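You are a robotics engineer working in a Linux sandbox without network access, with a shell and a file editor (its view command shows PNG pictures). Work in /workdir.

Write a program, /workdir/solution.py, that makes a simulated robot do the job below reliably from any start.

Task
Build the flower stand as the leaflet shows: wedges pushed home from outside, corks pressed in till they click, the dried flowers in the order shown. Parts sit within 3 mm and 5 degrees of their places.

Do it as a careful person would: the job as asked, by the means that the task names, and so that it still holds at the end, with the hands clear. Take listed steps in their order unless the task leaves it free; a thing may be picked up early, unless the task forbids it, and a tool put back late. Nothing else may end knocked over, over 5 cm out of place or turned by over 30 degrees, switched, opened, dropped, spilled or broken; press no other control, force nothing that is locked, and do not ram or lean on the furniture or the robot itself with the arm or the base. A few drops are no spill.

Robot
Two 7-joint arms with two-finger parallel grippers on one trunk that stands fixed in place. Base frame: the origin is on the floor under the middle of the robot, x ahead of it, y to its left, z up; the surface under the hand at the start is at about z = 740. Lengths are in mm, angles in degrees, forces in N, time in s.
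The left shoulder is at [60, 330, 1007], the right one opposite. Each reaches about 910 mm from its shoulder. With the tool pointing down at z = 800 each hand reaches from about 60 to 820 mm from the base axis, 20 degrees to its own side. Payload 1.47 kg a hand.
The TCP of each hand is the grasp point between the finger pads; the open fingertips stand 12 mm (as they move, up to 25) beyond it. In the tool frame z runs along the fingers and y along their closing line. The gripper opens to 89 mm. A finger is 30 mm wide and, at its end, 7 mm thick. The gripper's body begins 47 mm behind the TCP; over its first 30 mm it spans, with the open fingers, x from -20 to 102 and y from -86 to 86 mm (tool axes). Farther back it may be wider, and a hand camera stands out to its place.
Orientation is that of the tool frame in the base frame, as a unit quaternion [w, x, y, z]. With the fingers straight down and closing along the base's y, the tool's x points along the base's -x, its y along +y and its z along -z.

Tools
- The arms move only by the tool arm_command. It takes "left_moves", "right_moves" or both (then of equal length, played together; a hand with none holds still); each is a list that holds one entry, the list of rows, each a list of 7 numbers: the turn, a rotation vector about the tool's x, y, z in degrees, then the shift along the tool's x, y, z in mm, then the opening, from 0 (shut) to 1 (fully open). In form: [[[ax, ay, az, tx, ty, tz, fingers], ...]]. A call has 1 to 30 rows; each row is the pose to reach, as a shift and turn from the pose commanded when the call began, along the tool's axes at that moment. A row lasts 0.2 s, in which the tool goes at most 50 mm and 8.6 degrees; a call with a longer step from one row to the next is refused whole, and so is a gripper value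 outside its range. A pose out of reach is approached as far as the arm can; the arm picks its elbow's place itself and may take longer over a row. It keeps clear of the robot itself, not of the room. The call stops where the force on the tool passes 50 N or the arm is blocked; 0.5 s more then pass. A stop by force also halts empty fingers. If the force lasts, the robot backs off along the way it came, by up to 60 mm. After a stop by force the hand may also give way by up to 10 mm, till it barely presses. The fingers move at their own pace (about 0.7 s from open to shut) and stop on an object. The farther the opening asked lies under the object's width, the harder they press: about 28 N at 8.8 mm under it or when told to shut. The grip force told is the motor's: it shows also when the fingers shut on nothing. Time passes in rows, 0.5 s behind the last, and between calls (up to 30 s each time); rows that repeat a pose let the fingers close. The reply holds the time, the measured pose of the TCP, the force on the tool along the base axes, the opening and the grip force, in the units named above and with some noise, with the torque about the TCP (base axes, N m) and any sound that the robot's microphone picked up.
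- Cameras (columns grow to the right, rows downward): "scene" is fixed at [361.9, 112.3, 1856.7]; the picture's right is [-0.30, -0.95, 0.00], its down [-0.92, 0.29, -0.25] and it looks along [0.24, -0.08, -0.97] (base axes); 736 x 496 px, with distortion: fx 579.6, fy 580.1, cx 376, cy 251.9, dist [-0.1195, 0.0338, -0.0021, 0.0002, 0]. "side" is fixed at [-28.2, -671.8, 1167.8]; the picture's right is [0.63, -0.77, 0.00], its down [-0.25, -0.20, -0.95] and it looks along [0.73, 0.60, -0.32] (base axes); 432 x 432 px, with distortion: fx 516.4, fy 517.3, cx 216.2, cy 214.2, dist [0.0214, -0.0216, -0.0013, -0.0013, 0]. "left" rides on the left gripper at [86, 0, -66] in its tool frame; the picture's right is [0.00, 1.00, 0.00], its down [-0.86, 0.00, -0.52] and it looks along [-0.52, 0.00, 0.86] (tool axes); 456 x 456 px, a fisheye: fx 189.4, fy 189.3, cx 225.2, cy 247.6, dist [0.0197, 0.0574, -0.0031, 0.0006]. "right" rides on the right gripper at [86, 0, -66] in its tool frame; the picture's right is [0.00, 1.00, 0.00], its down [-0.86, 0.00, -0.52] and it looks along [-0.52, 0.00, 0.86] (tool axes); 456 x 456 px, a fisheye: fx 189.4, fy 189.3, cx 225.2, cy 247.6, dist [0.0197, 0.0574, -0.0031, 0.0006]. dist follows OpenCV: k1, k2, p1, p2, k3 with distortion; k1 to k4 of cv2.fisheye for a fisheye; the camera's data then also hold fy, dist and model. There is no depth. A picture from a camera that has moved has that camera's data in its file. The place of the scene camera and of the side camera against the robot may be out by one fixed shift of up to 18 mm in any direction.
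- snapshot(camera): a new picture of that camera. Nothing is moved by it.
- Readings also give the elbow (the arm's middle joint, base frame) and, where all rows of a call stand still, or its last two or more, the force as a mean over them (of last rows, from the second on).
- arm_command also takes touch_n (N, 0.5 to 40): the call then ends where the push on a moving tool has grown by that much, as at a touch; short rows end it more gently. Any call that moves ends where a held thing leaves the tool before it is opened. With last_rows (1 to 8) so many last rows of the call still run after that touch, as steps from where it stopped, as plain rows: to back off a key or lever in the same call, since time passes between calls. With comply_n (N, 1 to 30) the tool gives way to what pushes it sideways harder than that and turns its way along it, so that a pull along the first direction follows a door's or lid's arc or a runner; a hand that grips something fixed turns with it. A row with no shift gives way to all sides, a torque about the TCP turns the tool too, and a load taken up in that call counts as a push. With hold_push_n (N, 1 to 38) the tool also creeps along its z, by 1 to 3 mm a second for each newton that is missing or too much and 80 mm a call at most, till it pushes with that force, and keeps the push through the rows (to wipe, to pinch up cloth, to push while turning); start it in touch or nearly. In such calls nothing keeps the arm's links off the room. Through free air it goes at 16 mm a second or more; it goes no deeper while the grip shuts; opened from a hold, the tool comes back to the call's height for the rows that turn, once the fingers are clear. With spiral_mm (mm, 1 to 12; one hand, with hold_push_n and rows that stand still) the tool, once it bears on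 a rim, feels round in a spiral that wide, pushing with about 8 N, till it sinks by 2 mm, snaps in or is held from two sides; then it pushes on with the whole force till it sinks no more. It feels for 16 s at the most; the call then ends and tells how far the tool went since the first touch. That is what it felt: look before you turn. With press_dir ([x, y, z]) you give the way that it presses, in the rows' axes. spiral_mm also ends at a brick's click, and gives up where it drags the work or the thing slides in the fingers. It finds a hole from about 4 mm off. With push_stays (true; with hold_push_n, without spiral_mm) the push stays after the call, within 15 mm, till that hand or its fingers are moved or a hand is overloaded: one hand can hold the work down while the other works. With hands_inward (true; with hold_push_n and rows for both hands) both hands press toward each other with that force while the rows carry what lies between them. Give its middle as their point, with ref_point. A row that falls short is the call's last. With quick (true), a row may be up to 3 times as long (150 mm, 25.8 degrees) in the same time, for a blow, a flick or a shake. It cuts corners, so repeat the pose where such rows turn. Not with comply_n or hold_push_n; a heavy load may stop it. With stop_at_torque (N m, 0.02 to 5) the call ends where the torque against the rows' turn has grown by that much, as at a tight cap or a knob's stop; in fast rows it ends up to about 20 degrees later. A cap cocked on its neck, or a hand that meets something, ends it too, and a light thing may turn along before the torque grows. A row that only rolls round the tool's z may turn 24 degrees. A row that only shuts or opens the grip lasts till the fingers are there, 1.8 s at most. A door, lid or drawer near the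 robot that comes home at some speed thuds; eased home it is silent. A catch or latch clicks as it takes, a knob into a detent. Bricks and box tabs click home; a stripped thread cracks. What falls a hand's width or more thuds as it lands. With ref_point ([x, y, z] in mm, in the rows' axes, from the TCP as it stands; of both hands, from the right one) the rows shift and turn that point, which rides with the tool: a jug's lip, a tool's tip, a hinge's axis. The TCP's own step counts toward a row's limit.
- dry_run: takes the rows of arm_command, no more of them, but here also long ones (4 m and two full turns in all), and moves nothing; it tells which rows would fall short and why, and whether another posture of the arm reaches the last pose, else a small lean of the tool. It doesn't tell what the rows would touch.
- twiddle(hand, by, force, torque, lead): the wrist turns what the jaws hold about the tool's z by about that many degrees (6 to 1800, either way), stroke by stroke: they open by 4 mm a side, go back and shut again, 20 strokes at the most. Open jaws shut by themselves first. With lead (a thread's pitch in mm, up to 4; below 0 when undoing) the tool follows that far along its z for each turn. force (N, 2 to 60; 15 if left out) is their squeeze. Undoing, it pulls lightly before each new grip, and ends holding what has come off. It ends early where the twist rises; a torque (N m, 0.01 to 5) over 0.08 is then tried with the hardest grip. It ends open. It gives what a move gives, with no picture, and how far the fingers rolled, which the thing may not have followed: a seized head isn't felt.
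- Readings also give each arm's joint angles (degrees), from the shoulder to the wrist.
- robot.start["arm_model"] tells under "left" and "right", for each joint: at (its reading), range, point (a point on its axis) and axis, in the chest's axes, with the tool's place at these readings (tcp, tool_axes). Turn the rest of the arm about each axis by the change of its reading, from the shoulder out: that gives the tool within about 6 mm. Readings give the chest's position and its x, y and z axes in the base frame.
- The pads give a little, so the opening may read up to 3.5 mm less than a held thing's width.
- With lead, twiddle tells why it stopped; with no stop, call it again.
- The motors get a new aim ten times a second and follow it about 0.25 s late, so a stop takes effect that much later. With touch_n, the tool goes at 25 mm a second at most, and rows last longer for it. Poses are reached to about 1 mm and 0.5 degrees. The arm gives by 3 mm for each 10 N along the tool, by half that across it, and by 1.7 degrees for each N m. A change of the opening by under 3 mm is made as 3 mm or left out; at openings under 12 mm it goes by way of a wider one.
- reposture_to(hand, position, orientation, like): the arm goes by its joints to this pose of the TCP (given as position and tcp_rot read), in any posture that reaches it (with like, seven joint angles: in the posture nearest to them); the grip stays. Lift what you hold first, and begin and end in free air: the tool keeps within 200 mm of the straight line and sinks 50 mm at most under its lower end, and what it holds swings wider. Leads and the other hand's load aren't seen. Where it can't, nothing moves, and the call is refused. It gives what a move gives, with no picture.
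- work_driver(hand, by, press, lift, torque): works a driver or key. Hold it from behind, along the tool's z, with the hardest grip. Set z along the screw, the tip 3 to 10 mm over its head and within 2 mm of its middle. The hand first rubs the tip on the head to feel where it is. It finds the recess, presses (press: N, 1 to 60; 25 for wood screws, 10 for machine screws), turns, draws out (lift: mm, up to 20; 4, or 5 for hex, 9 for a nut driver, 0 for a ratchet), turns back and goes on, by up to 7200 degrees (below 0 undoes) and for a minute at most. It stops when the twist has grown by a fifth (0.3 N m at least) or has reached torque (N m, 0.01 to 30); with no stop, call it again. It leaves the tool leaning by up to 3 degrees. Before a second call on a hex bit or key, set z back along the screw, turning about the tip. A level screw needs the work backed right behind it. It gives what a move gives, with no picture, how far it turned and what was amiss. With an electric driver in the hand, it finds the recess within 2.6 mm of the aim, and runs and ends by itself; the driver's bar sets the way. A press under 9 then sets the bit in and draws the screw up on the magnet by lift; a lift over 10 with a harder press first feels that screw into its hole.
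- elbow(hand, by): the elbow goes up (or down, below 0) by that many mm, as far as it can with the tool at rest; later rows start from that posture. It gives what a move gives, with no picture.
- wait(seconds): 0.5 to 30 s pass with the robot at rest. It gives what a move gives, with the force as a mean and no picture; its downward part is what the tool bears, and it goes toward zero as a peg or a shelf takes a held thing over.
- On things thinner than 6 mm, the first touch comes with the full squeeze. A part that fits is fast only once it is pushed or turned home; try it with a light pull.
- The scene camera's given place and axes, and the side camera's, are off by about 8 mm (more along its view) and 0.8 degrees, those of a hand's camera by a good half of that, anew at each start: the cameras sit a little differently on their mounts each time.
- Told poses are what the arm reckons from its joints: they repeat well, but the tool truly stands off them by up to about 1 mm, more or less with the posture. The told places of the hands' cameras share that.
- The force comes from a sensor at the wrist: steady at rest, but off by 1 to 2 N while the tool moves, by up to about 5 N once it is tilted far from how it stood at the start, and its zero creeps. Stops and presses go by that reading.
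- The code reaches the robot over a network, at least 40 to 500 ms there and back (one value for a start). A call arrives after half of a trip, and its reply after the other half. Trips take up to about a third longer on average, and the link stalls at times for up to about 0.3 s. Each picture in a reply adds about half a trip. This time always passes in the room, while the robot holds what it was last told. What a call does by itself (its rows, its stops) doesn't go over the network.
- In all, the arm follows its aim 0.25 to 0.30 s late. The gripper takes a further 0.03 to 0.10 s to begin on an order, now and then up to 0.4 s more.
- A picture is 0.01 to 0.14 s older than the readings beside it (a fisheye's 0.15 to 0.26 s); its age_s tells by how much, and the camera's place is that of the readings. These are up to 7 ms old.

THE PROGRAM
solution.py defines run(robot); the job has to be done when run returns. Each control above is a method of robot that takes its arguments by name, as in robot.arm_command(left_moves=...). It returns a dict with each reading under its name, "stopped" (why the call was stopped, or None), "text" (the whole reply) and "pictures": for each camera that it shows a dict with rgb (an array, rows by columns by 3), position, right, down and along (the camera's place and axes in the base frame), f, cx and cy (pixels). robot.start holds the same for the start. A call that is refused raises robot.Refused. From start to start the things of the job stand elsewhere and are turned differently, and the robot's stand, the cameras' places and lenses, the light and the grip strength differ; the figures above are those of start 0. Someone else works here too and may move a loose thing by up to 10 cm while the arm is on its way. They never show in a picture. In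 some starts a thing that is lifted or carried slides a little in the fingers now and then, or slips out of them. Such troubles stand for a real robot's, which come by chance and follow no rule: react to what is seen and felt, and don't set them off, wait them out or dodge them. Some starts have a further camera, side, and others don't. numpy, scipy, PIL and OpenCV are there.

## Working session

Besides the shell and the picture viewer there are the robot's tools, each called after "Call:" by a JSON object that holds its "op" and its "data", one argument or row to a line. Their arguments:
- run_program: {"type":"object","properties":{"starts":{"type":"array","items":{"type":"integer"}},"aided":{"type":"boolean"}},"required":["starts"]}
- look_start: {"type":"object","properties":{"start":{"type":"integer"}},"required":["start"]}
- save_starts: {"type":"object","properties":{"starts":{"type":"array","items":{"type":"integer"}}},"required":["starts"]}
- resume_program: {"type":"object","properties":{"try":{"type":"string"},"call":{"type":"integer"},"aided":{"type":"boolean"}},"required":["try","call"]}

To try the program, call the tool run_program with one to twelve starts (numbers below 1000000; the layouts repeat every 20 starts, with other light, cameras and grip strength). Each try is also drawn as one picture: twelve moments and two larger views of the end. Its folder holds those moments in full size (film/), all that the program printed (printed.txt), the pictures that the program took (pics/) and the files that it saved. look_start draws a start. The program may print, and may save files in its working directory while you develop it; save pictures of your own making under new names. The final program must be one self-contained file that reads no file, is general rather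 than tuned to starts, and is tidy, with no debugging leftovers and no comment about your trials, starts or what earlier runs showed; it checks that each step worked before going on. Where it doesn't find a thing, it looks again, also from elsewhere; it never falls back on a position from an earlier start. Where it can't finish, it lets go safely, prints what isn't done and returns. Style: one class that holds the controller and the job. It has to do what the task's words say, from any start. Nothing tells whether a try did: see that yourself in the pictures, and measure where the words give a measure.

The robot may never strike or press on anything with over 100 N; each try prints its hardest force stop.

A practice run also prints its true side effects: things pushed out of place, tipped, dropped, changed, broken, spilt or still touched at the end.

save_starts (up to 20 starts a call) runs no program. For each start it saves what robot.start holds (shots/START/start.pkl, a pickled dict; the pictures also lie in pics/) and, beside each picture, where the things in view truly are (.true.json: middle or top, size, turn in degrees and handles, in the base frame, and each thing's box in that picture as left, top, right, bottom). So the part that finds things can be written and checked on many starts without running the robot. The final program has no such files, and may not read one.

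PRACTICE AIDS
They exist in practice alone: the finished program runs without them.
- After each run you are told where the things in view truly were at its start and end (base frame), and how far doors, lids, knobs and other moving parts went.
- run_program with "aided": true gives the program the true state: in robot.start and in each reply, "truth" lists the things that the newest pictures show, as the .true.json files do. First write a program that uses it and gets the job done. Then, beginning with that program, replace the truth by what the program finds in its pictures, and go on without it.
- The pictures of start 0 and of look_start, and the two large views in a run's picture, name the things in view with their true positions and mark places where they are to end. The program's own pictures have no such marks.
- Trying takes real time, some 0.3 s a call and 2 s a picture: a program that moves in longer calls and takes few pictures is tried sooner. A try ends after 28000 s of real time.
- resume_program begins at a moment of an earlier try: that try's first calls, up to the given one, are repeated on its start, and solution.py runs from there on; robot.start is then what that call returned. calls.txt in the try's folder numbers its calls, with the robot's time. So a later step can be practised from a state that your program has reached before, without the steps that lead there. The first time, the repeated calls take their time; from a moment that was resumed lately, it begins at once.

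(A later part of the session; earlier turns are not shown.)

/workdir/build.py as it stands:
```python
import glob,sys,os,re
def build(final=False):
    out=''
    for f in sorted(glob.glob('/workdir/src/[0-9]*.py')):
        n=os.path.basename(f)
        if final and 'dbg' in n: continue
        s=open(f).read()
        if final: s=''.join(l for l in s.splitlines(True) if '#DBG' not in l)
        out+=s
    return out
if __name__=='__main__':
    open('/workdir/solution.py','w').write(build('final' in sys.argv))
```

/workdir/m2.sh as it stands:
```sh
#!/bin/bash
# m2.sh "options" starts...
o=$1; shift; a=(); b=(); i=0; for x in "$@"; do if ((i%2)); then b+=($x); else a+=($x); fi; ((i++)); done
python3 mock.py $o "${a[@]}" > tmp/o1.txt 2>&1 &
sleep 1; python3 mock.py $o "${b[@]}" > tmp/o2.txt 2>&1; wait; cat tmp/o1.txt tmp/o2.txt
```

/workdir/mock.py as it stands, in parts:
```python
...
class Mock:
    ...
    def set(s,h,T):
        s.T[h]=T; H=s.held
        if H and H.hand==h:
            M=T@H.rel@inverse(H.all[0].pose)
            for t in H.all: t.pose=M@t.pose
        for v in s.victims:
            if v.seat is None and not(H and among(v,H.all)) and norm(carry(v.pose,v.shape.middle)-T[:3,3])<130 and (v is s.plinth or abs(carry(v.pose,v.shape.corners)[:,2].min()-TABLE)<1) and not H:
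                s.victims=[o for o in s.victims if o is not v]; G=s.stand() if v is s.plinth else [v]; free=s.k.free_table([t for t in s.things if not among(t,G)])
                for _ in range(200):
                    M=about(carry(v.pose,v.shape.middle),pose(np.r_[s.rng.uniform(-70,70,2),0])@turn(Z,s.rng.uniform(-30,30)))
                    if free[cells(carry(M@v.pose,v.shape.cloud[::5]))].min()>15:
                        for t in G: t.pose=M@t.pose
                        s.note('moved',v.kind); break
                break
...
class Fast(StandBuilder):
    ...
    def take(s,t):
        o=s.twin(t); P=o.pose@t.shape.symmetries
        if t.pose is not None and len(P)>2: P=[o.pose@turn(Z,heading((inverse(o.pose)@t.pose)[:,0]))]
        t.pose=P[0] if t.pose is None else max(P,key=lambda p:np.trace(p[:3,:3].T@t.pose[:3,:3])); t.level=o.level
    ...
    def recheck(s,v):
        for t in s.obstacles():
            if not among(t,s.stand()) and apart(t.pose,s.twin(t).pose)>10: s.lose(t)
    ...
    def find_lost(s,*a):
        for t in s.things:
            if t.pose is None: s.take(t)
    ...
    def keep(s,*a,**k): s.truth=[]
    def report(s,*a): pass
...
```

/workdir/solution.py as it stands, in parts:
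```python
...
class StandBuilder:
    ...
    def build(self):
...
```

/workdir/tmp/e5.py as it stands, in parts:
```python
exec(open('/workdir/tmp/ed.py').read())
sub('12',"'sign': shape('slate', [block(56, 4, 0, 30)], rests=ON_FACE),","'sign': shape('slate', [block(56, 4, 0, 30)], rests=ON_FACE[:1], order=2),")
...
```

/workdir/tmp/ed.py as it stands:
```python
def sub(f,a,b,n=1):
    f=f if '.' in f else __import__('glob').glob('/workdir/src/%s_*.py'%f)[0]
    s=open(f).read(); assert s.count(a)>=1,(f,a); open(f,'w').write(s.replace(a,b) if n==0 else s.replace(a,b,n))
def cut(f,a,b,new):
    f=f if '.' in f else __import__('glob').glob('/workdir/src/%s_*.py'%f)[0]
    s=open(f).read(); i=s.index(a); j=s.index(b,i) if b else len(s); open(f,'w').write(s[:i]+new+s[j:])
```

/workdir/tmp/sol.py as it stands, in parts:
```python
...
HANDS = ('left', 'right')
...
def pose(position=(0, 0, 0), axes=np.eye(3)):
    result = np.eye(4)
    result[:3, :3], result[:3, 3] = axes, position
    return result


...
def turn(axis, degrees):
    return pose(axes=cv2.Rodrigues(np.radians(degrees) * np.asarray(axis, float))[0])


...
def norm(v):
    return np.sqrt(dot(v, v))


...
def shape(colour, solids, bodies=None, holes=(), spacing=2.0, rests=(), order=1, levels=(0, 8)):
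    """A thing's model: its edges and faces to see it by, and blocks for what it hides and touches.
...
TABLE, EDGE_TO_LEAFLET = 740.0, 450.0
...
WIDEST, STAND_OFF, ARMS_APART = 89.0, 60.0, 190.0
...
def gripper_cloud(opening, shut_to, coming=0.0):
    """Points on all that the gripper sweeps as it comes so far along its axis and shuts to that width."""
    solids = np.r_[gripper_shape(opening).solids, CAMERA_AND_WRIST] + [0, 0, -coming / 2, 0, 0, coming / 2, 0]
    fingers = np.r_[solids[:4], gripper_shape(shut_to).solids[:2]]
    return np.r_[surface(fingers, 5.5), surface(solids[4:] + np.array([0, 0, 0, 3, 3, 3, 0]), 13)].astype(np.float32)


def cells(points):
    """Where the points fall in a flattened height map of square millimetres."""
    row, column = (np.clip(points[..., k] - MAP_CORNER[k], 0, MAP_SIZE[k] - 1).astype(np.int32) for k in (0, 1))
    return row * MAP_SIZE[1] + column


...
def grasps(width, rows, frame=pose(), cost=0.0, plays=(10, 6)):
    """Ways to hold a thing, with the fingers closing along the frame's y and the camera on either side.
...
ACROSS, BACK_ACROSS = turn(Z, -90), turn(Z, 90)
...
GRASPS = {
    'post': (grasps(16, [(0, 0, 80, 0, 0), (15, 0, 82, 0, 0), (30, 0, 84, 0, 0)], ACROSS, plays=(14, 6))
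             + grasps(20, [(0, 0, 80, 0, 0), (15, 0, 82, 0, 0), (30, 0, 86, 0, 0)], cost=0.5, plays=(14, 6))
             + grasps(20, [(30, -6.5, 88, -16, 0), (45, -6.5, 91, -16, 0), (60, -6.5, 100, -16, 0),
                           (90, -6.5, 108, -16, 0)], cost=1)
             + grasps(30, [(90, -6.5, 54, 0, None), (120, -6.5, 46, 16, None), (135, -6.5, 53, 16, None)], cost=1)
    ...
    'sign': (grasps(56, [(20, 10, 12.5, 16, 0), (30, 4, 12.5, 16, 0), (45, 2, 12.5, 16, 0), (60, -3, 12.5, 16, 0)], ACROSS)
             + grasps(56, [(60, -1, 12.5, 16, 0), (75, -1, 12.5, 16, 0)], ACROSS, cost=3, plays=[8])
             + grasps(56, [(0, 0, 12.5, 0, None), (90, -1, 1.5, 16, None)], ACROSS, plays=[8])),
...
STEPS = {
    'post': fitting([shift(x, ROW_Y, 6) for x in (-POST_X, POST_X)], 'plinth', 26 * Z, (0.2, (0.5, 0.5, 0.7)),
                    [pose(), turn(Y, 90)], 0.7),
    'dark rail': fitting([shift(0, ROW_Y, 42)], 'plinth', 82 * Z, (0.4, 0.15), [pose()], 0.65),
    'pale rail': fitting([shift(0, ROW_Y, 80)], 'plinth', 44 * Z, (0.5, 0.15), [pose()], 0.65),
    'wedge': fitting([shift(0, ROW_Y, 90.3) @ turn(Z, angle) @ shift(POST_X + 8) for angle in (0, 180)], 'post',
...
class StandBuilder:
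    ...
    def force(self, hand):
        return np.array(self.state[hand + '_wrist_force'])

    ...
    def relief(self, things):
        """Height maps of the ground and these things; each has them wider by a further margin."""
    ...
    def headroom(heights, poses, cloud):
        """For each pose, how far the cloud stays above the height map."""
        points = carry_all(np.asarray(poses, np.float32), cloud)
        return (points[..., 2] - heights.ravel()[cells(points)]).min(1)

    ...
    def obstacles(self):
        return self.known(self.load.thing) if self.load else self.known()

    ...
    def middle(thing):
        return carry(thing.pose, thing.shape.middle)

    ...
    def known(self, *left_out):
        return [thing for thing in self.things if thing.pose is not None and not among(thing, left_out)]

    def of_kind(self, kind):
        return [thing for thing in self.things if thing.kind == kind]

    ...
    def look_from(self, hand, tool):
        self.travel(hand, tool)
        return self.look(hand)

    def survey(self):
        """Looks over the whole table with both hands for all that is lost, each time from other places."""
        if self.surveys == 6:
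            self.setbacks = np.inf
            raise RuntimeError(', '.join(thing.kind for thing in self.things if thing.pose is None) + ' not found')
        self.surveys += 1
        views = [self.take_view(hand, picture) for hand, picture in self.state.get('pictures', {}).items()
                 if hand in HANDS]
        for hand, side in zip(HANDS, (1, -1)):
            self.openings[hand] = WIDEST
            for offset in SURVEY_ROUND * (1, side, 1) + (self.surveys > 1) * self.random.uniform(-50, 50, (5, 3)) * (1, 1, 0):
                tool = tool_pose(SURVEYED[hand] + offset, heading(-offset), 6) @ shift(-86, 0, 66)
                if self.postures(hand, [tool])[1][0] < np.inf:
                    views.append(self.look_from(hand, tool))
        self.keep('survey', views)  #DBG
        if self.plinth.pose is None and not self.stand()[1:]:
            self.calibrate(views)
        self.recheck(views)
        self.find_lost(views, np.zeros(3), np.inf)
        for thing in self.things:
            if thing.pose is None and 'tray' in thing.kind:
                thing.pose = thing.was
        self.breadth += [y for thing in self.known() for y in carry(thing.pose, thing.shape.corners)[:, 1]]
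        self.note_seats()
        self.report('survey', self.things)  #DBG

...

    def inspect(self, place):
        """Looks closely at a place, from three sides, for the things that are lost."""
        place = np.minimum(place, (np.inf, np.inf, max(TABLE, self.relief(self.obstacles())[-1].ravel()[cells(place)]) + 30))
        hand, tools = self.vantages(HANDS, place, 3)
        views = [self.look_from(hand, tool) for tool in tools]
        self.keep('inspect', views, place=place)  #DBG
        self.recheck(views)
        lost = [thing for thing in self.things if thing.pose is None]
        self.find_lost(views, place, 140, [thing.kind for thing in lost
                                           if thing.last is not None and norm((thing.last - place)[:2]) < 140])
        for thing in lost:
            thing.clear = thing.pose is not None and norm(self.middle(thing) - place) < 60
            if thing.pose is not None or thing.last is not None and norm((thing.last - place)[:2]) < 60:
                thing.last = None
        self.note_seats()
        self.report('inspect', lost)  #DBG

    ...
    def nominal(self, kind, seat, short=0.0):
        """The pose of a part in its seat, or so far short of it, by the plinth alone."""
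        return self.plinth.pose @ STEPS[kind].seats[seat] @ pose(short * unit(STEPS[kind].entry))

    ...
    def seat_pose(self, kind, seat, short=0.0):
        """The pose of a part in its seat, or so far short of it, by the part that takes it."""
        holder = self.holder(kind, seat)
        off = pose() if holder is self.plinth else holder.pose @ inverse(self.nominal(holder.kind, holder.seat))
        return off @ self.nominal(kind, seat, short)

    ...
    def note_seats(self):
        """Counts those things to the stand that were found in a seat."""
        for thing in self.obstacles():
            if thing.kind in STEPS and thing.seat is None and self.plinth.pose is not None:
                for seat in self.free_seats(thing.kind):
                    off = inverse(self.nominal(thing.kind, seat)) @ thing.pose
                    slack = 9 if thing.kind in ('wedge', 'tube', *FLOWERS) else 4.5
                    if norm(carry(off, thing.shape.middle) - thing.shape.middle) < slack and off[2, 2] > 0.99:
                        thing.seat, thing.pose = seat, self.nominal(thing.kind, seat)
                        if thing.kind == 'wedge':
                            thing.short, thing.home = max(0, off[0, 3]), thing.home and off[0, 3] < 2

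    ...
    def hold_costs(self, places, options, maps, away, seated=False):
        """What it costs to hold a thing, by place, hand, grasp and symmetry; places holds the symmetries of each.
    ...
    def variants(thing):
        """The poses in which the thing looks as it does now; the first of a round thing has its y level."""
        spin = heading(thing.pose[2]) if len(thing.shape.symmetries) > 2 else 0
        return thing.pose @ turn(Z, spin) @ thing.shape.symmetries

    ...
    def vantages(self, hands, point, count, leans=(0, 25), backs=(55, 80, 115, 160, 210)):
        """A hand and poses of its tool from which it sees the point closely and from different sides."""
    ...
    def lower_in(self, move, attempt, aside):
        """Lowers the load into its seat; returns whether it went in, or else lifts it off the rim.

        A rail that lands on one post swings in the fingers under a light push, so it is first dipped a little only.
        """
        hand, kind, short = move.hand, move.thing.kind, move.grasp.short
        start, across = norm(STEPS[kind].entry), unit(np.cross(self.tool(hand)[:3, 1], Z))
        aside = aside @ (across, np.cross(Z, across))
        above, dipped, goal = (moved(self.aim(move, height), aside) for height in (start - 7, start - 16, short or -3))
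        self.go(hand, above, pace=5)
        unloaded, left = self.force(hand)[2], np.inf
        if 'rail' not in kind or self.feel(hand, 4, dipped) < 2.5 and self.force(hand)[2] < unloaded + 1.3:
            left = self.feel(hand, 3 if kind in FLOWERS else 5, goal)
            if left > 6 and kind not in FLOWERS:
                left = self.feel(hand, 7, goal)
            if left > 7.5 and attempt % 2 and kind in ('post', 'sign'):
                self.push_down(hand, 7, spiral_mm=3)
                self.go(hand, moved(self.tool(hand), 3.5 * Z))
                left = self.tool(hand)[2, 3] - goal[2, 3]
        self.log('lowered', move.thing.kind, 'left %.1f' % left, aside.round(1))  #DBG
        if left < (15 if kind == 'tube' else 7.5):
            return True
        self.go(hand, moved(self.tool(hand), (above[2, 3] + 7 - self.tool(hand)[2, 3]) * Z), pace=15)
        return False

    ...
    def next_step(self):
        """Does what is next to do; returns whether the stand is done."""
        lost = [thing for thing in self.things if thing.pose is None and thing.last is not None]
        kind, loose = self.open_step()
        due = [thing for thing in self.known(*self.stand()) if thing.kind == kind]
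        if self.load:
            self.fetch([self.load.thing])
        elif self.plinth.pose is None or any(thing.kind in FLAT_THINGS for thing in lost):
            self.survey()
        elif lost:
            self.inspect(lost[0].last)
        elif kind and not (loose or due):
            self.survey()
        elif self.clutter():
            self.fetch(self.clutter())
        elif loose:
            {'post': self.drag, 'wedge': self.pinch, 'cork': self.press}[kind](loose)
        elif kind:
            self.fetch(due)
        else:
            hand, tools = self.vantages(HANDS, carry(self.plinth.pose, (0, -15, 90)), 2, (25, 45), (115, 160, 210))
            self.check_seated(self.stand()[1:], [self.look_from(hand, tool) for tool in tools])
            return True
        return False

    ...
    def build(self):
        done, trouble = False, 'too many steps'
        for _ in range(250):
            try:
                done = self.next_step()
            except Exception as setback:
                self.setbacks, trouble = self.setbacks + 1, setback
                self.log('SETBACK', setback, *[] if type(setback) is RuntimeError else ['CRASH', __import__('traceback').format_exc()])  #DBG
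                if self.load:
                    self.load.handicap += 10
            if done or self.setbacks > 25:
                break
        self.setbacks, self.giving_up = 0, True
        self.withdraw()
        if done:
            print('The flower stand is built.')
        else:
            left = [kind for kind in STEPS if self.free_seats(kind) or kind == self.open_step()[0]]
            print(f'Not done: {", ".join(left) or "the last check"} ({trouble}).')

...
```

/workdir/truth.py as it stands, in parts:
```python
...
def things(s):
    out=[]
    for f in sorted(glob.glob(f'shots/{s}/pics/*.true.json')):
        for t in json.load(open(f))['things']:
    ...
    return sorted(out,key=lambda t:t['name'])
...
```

```bash
cd /workdir; pkill -f mock.py; grep -E "PLAN sign|way out sign" tmp/mock20/log.txt | head -14 | cut -c1-140; cat > tmp/d7.py <<'EOF'
import sys; sys.path.insert(0,'/workdir')
from mock import *
os.chdir('/workdir/tmp')
m=Mock(0,True,False); m.b=b=Fast(m); b.edge=400.
for t in b.things: b.take(t)
b.plinth.pose=pose((560,0,740))@turn(Z,-60)
for kind in STEPS:
    if kind=='sign': continue
    for k,t in enumerate(b.of_kind(kind)): t.seat=k; t.pose=b.nominal(kind,k); t.home=True
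t=b.things[-1]; P=pose((760,120,742))@turn(Z,30)@turn(X,90); t.pose=P
maps=b.relief(b.known(t))
print(b.hold_costs(b.variants(t)[None],GRASPS['sign'],maps,60*Z)[0].min(2))
print(b.hold_costs((b.seat_pose('sign',0)@t.shape.symmetries)[None],GRASPS['sign'],maps,STEPS['sign'].entry,True)[0].min(2))
for g in GRASPS['sign'][16:]:
    tools=b.variants(t)@g.pose; print(np.degrees(np.arccos(-tools[:,2,2])).round(),b.headroom(maps[0],tools,gripper_cloud(g.opening,g.width,STAND_OFF)),b.headroom(maps[0],[b.seat_pose('sign',0)@g.pose],gripper_cloud(g.opening,g.width,STAND_OFF)))
EOF
python3 tmp/d7.py
```

```text
 850.5 way out sign 303 [4.2] []
 850.5 PLAN sign right seat None cost 67.4 grasp 24 loose [554. -49. 742.] park [595.  56. 742.]
 886.8 way out sign 276 [2.] []
 886.8 PLAN sign right seat None cost 66.6 grasp 24 loose [583.  65. 742.] park [663. -63. 742.]
 935.0 way out sign 442 [0.6] []
 935.0 PLAN sign right seat None cost 66.3 grasp 24 loose [664. -78. 742.] park [631.   1. 742.]
 973.4 way out sign 336 [0.6] []
 973.4 PLAN sign right seat None cost 66.3 grasp 24 loose [622. -11. 742.] park [663. -11. 742.]
1010.7 way out sign 506 [0.9] []
1010.7 PLAN sign right seat None cost 66.9 grasp 24 loose [664. -27. 742.] park [662. -14. 742.]
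1054.2 way out sign 361 [0.5] []
1054.2 PLAN sign right seat None cost 66.2 grasp 24 loose [657. -28. 742.] park [705. -66. 742.]
1098.2 way out sign 368 [0.5] []
1098.2 PLAN sign right seat None cost 66.3 grasp 24 loose [699. -79. 742.] park [616. -29. 742.]
[[inf inf inf inf inf inf inf inf inf inf inf inf inf inf inf inf inf inf inf inf inf inf inf inf]
 [inf inf inf inf inf inf inf inf inf inf inf inf inf inf inf inf inf inf inf inf inf inf inf inf]]
[[  inf   inf  1.37  2.13   inf   inf  1.62  2.37   inf   inf   inf   inf  3.02  3.76   inf   inf  4.51   inf  5.09   inf   inf   inf   inf   inf]
 [  inf   inf  2.15  2.91   inf   inf  3.68  4.43   inf   inf   inf   inf 42.83 43.57   inf   inf 44.63   inf   inf   inf   inf   inf   inf   inf]]
[150.  30.] [-393.48  -14.75] [2.93]
[150.  30.] [-393.48  -14.75] [-29.06]
[165.  15.] [-349.02   -7.15] [2.98]
[165.  15.] [-349.02   -7.15] [-53.96]
[90. 90.] [-249.84 -249.84] [-64.89]
[90. 90.] [-249.84 -249.84] [-42.89]
[180.   0.] [-351.61    1.  ] [-35.5]
[180.   0.] [-351.61    1.  ] [-84.5]
```

```bash
cd /workdir; cat > tmp/e6.py <<'EOF'
exec(open('/workdir/tmp/ed.py').read())
sub('17',"grasps(56, [(60, -1, 12.5, 16, 0), (75, -1, 12.5, 16, 0)], ACROSS, cost=3, plays=[8])","grasps(56, [(60, -1, 28.5, -16, 5), (90, -1, 12.5, 16, 0)], ACROSS, cost=5, plays=[8])")
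sub('55',"        if thing.kind == 'wedge':\n            spots","        if thing.kind in ('wedge', 'sign'):\n            spots")
sub('60',"        unloaded, left = self.force(hand)[2], np.inf\n","        unloaded, left, enough = self.force(hand)[2], np.inf, {'tube': 15, 'sign': 7.5 - short}.get(kind, 7.5)\n")
sub('60',"            if left > 7.5 and attempt % 2 and","            if left > enough and attempt % 2 and")
sub('60',"        if left < (15 if kind == 'tube' else 7.5):","        if left < enough:")
sub('60',"for _ in range(250):","for _ in range(200):")
EOF
python3 tmp/e6.py; sed -i 's/pose((760,120,742))/pose((680,200,742))/' tmp/d7.py; python3 tmp/d7.py
```

```text
[[inf inf inf inf inf inf inf inf inf inf inf inf inf inf inf inf inf inf inf inf inf inf inf inf]
 [inf inf inf inf inf inf inf inf inf inf inf inf inf inf inf inf inf inf inf inf inf inf inf inf]]
[[  inf   inf  1.37  2.13   inf   inf  1.62  2.37   inf   inf   inf   inf  3.02  3.76   inf   inf   inf   inf   inf   inf   inf   inf   inf   inf]
 [  inf   inf  2.15  2.91   inf   inf  3.68  4.43   inf   inf   inf   inf 42.83 43.57   inf   inf   inf   inf   inf   inf   inf   inf   inf   inf]]
[150.  30.] [-338.44   -6.31] [-4.31]
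[150.  30.] [-338.44   -6.31] [-40.78]
[180.   0.] [-376.02   -6.58] [-24.5]
[180.   0.] [-376.02   -6.58] [-73.5]
[90. 90.] [-113.84 -113.84] [-64.89]
[90. 90.] [-113.84 -113.84] [-42.89]
[180.   0.] [-376.04   -6.6 ] [-35.5]
[180.   0.] [-376.04   -6.6 ] [-84.5]
```

```bash
cd /workdir; python3 - <<'EOF'
exec(open('/workdir/tmp/ed.py').read())
sub('17',"(60, -1, 28.5, -16, 5)","(55, -0.9, 28, -16, 4)")
EOF
sed -i 's/pose((680,200,742))/pose((700,-40,742))/' tmp/d7.py; python3 tmp/d7.py; python3 build.py;  (./m2.sh "fast trouble signdrop" $(seq 20 39) > tmp/all.txt 2>&1 &) ; sleep 540; cat tmp/o1.txt tmp/o2.txt | grep -v "^ *$" | grep -v "is built" | cut -c1-500
```

```text
[[inf inf inf inf inf inf inf inf inf inf inf inf inf inf inf inf inf inf inf inf inf inf inf inf]
 [inf inf inf inf inf inf inf inf inf inf inf inf inf inf inf inf inf inf inf inf inf inf inf inf]]
[[  inf   inf  1.37  2.13   inf   inf  1.62  2.37   inf   inf   inf   inf  3.02  3.76   inf   inf  8.52   inf   inf   inf   inf   inf   inf   inf]
 [  inf   inf  2.15  2.91   inf   inf  3.68  4.43   inf   inf   inf   inf 42.83 43.57   inf   inf 42.59   inf   inf   inf   inf   inf   inf   inf]]
[145.  35.] [-326.97   -3.82] [0.66]
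[145.  35.] [-326.97    1.39] [-30.58]
[180.   0.] [-351.61  -38.35] [-24.5]
[180.   0.] [-351.61  -38.35] [-73.5]
[90. 90.] [-147.84 -147.84] [-64.89]
[90. 90.] [-147.84 -147.84] [-42.89]
[180.   0.] [-373.61  -38.35] [-35.5]
[180.   0.] [-373.61  -38.35] [-84.5]
== 20: sim 952s cpu 43 real 55 calls 424 missing [] parks 2
    145 slid dark rail | 188 moved tube
== 22: sim 872s cpu 29 real 38 calls 404 missing [] parks 2
    775 slid sign | 824 slid sign
Not done: lavender, billy button, globe amaranth, bunny tail, sign (mock limit).
== 24: sim 790s cpu 24 real 31 calls 352 missing ['lavender', 'billy button', 'globe amaranth', 'bunny tail', 'sign'] parks 1
    158 slipped dark rail | 188 slipped dark rail | 240 gripped several ['pale rail', 'rail tray'] | 369 slid wedge | 469 slid tube | 747 slipped lavender
    157.8 the dark rail slipped out of the fingers | 188.3 the dark rail slipped out of the fingers | 747.1 the lavender slipped out of the fingers | 782.2 no camera gets a view | 782.2 no camera gets a view | 782.2 no camera gets a view | 782.2 no camera gets a view | 782.2 no camera gets a view | 782.2 no camera gets a view | 782.2 no camera gets a view | 782.2 no camera gets a view | 782.2 no camera gets a view | 782.2 no camera gets a view | 782.2 mock limit
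== 26: sim 1106s cpu 58 real 70 calls 483 missing [] parks 5
    308 OPEN HIT gripper/table | 308 HIT gripper/table [494. 155. 767.] | 426 OPEN HIT gripper/table | 426 HIT gripper/table [ 689. -441.  767.] | 468 slid wedge | 653 slipped cork
    653.3 the cork slipped out of the fingers
== 28: sim 1055s cpu 31 real 40 calls 469 missing [] parks 4
    101 slipped post
    100.7 the post slipped out of the fingers | 912.7 the fingers missed the sign
== 30: sim 922s cpu 22 real 30 calls 412 missing [] parks 2
    199 moved tube
== 32: sim 1357s cpu 59 real 71 calls 564 missing [] parks 6
    95 moved post | 142 OPEN HIT gripper/tube | 143 HIT gripper/tube [458. -50. 785.] | 320 moved wedge | 1270 slipped sign
    1269.7 the sign slipped out of the fingers
== 34: sim 936s cpu 26 real 34 calls 421 missing [] parks 1
    295 moved wedge | 672 slid cork
== 36: sim 1148s cpu 40 real 50 calls 492 missing [] parks 5
    194 moved wedge | 209 moved cork
== 38: sim 1018s cpu 32 real 41 calls 450 missing [] parks 2
    443 slipped tube | 628 slid cork
    451.4 the tube slipped out of the fingers
== 21: sim 1087s cpu 40 real 53 calls 468 missing [] parks 3
    70 moved post | 161 slid post | 562 slid tube | 563 HIT load/parts tray [ 635. -248.  856.]
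    72.5 moved
== 23: sim 952s cpu 28 real 37 calls 421 missing [] parks 2
    924 slid sign
== 25: sim 1457s cpu 90 real 104 calls 592 missing [] parks 8
    628 slipped tube | 1163 slipped cork | 1170 moved cork | 1428 slid sign | 1445 HIT forearm/table
    628.2 the tube slipped out of the fingers | 1173.0 the cork slipped out of the fingers
== 27: sim 1506s cpu 49 real 60 calls 691 missing [] parks 6
    129 moved plinth | 177 fell short right [482. 184. 869.] [26. 71. 32. 36. 12. 91. 72.] | 179 fell short right [482. 184. 869.] [26. 71. 32. 36. 12. 91. 72.] | 180 fell short right [482. 184. 869.] [26. 71. 32. 36. 12. 91. 72.] | 182 fell short right [482. 184. 869.] [26. 71. 32. 36. 12. 91. 72.] | 183 fell short right [485. 185. 866.] [26. 71. 32. 36. 12. 91. 72.] | 184 fell short right [485. 184. 855.] [29. 76. 32. 27. 11. 96. 71.] | 185 fell short right [485. 185. 855.] [29. 76. 32. 27. 11
    305.2 the post does not go in | 920.0 the cork slipped out of the fingers
== 29: sim 1272s cpu 53 real 64 calls 539 missing [] parks 8
    309 OPEN HIT gripper/table | 352 OPEN HIT gripper/table | 352 HIT gripper/table [ 509. -456.  767.] | 394 HIT gripper/table [ 753. -421.  767.] | 643 slid tube | 862 fell short left [ 458. -265.  871.] [ 51.  66.  18.  35. -16.  80.  50.] | 1065 slid bunny tail | 1076 slid bunny tail
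== 31: sim 942s cpu 30 real 38 calls 409 missing [] parks 1
    51 moved post | 87 HIT plinth/post [546.  27. 851.] | 149 gripped several ['dark rail', 'rail tray']
    98.4 moved
== 33: sim 1196s cpu 62 real 72 calls 497 missing [] parks 5
    515 moved tube
    516.2 moved
== 35: sim 1227s cpu 37 real 48 calls 532 missing [] parks 5
    150 moved plinth | 151 HIT gripper/dark rail [498.  97. 811.] | 182 moved cork | 405 slipped wedge | 991 slipped billy button
    991.4 the billy button slipped out of the fingers
```

```bash
cd /workdir; grep -B8 -A6 "slipped lav" tmp/mock24/log.txt | cut -c1-150;  grep -B12 -m1 "no camera" tmp/mock24/log.txt | cut -c1-150; cat tmp/o1.txt tmp/o2.txt | grep -A2 -E "== 3[79]" | cut -c1-400; grep -B14 "missed the sign" tmp/mock28/log.txt | cut -c1-150
```

```text
 731.6    #327 l rows1 [ 260.1  459.8 1080.4] lean 0 J [-18 -48  -9 136  -7  91  11] F [0, 0, 0] T None w 16.0  
 734.3    #328 l repost [ 477.9  472.6 1077.3] lean 24 J [ 13 -15 -18 118 -29  73  48] F [0, 0, 0] T None w 16.0  
 736.9    #329 l repost [ 685.6  252.1 1040.9] lean 53 J [ 44  18 -27  99 -52  55  84] F [0, 0, 0] T None w 16.0  
 739.5    #330 l repost [ 623.3 -198.   919.4] lean 75 J [ 77  54 -36  79 -76  35 124] F [0, 0, 0] T None w 16.0  
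 741.0    #331 l rows3 [ 623.1 -197.9  869.3] lean 75 J [ 76  59 -36  77 -77  35 129] F [0, 0, 0] T None w 16.0  
 741.0    #332 look left
 745.1    #333 l rows14 touch_n=3 [ 681.5 -198.   853.8] lean 75 J [ 67  68 -34  62 -74  33 123] F [0, 0, 0] T None w 16.0  
 746.2    #334 l rows1 [ 681.3 -198.1  853.8] lean 75 J [ 67  68 -34  62 -74  33 123] F [0, 0, 0] T None w 3.0  
 746.2 MOCK slipped lavender
 747.1    #335 l rows5 [ 681.3 -198.1  853.8] lean 75 J [ 67  68 -34  62 -74  33 123] F [0, 0, 0] T None w 0 left the tool 
 747.1 SETBACK the lavender slipped out of the fingers
 749.4    #336 l rows6 [ 681.2 -198.   978.6] lean 75 J [ 67  54 -32  66 -70  34 110] F [0, 0, 0] T None w 0.0  
 751.9    #337 l repost [ 754.8  172.7 1062. ] lean 58 J [ 42  29 -24  84 -52  48  83] F [0, 0, 0] T None w 0.0  
 754.3    #338 l repost [ 620.5  424.7 1093.5] lean 36 J [ 17   4 -16 101 -35  62  56] F [0, 0, 0] T None w 0.0  
 756.8    #339 l repost [ 420.8  504.6 1101.5] lean 16 J [ -8 -22  -8 119 -18  76  29] F [0, 0, 0] T None w 0.0  
 754.3    #338 l repost [ 620.5  424.7 1093.5] lean 36 J [ 17   4 -16 101 -35  62  56] F [0, 0, 0] T None w 0.0  
 756.8    #339 l repost [ 420.8  504.6 1101.5] lean 16 J [ -8 -22  -8 119 -18  76  29] F [0, 0, 0] T None w 0.0  
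 759.2    #340 l repost [ 260.  460. 1080.] lean 0 J [-33 -47   0 136   0  91   2] F [0, 0, 0] T None w 0.0  
 760.3    #341 r rows1 [ 259.6 -459.6 1079.8] lean 0 J [  6 -53 -22 136 -18  95  26] F [0, 0, 0] T None w 89.0  
 763.2    #342 r repost [ 480.8 -360.9 1078.5] lean 11 J [  4 -20  -8 121   1  68  80] F [0, 0, 0] T None w 89.0  
 766.1    #343 r repost [ 662.1 -229.9  970.5] lean 25 J [  1  13   5 107  20  40 133] F [0, 0, 0] T None w 89.0  
 766.1    #344 look right
 771.1    #345 r rows18 [ 689.8 -180.8  977. ] lean 0 J [ 6 38 12 62 -8 80 77] F [0, 0, 0] T None w 89.0  
 771.1    #346 look right
 776.9    #347 r rows22 [ 681.7 -166.5  966.7] lean 14 J [  5  36  23  69 -28  78  -4] F [0, 0, 0] T None w 89.0  
 782.2    #348 r rows22 [ 675.1 -155.3  970.7] lean 25 J [  2  35  32  76 -44  78 -79] F [0, 0, 0] T None w 89.0  
 782.2    #349 look right
 782.2 SETBACK no camera gets a view
 882.2    #405 look right
 887.9    #406 r rows22 [655.2 -73.6 856.8] lean 0 J [ 30  42 -10  76   7  63 -61] F [0, 0, 0] T None w 89.0  
 887.9    #407 look right
 893.9    #408 r rows23 [657.5 -78.9 872.7] lean 13 J [ 32  41 -19  76  28  67   9] F [0, 0, 0] T None w 89.0  
 899.4    #409 r rows23 [664.  -83.5 854.6] lean 25 J [ 32  44 -26  79  47  67  72] F [0, 0, 0] T None w 89.0  
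 899.4    #410 look right
 899.4 way out sign 375 [11.6] []
 899.4 PLAN sign right seat None cost 46.5 grasp 24 loose [659. -54. 742.] park [456. -31. 742.]
 902.4    #411 r rows1 [664.1 -83.6 854.6] lean 25 J [ 32  44 -26  79  47  67  72] F [0, 0, 0] T None w 38.0  
 905.2    #412 r repost [667.4 -66.8 826. ] lean 0 J [23 46  0 73  0 61 80] F [0, 0, 0] T None w 38.0  
 905.2    #413 look right
 909.3    #414 r rows14 touch_n=3 [667.4 -66.8 768.6] lean 0 J [23 51  0 74  0 54 80] F [0, 0, 0] T None w 38.0 force changed: gripper/wedge 
 910.4    #415 r rows1 touch_n=4 [667.4 -66.8 768.6] lean 0 J [23 51  0 74  0 54 80] F [0, 0, 0] T None w 38.0 force changed: gripper/wedge 
 912.7    #416 r rows7 [667.3 -67.  828.4] lean 0 J [23 46  0 73  0 61 80] F [0, 0, 0] T None w 38.0  
 912.7 SETBACK the fingers missed the sign
```

```bash
cd /workdir; cat > tmp/e7.py <<'EOF'
exec(open('/workdir/tmp/ed.py').read())
cut('52',"    def inspect(self","        self.note_seats()\n        self.report('inspect'",'''    def inspect(self, sought):
        """Looks closely, from three sides, at the place where a thing was lost, for it and for others lost near by."""
        place, sought.last = sought.last, None
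        place[2] = min(place[2], max(TABLE, self.relief(self.obstacles())[-1].ravel()[cells(place)]) + 30)
        hand, tools = self.vantages(HANDS, place, 3)
        views = [self.look_from(hand, tool) for tool in tools]
        self.keep('inspect', views, place=place)  #DBG
        self.recheck(views)
        lost = [thing for thing in self.things if thing.pose is None]
        near = [thing for thing in lost if thing is sought or thing.last is not None and norm((thing.last - place)[:2]) < 140]
        self.find_lost(views, place, 140, [thing.kind for thing in near])
        for thing in lost:
            thing.clear = thing.pose is not None and norm(self.middle(thing) - place) < 60
            if thing.pose is not None or thing.last is not None and norm((thing.last - place)[:2]) < 60:
                thing.last = None
''')
sub('60',"self.inspect(lost[0].last)","self.inspect(lost[0])")
EOF
python3 tmp/e7.py; python3 build.py; pkill -f mock.py; (./m2.sh "trouble" 24 22 > tmp/all.txt 2>&1 &) ; sleep 500; cat tmp/o1.txt tmp/o2.txt | cut -c1-900; tail -2 tmp/mock24/log.txt tmp/mock22/log.txt | cut -c1-200
```

```text
The flower stand is built.
== 24: sim 876s cpu 55 real 74 calls 390 missing [] parks 1
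    
    800.1 the sign is not where it was
The flower stand is built.
== 22: sim 1185s cpu 93 real 117 calls 510 missing [] parks 4
    101 fell short left [ 597. -136.  911.] [41. 65.  1. 28. -1. 87. 53.] | 233 slid wedge | 235 HIT load/pale rail [ 608. -190.  865.] | 237 HIT load/pale rail [ 608. -187.  864.] | 241 HIT load/pale rail [ 608. -190.  865.] | 379 slipped tube | 453 moved tube | 510 slid tube | 988 slid sign | 1022 spiral sign | 1046 spiral sign | 1069 spiral sign | 1092 spiral sign | 1098 slipped sign
    379.1 the tube slipped out of the fingers | 453.8 the tube is not where it was | 1094.6 the sign does not go in | 1098.1 the sign slipped out of the fingerstail: option used in invalid context -- 2
```

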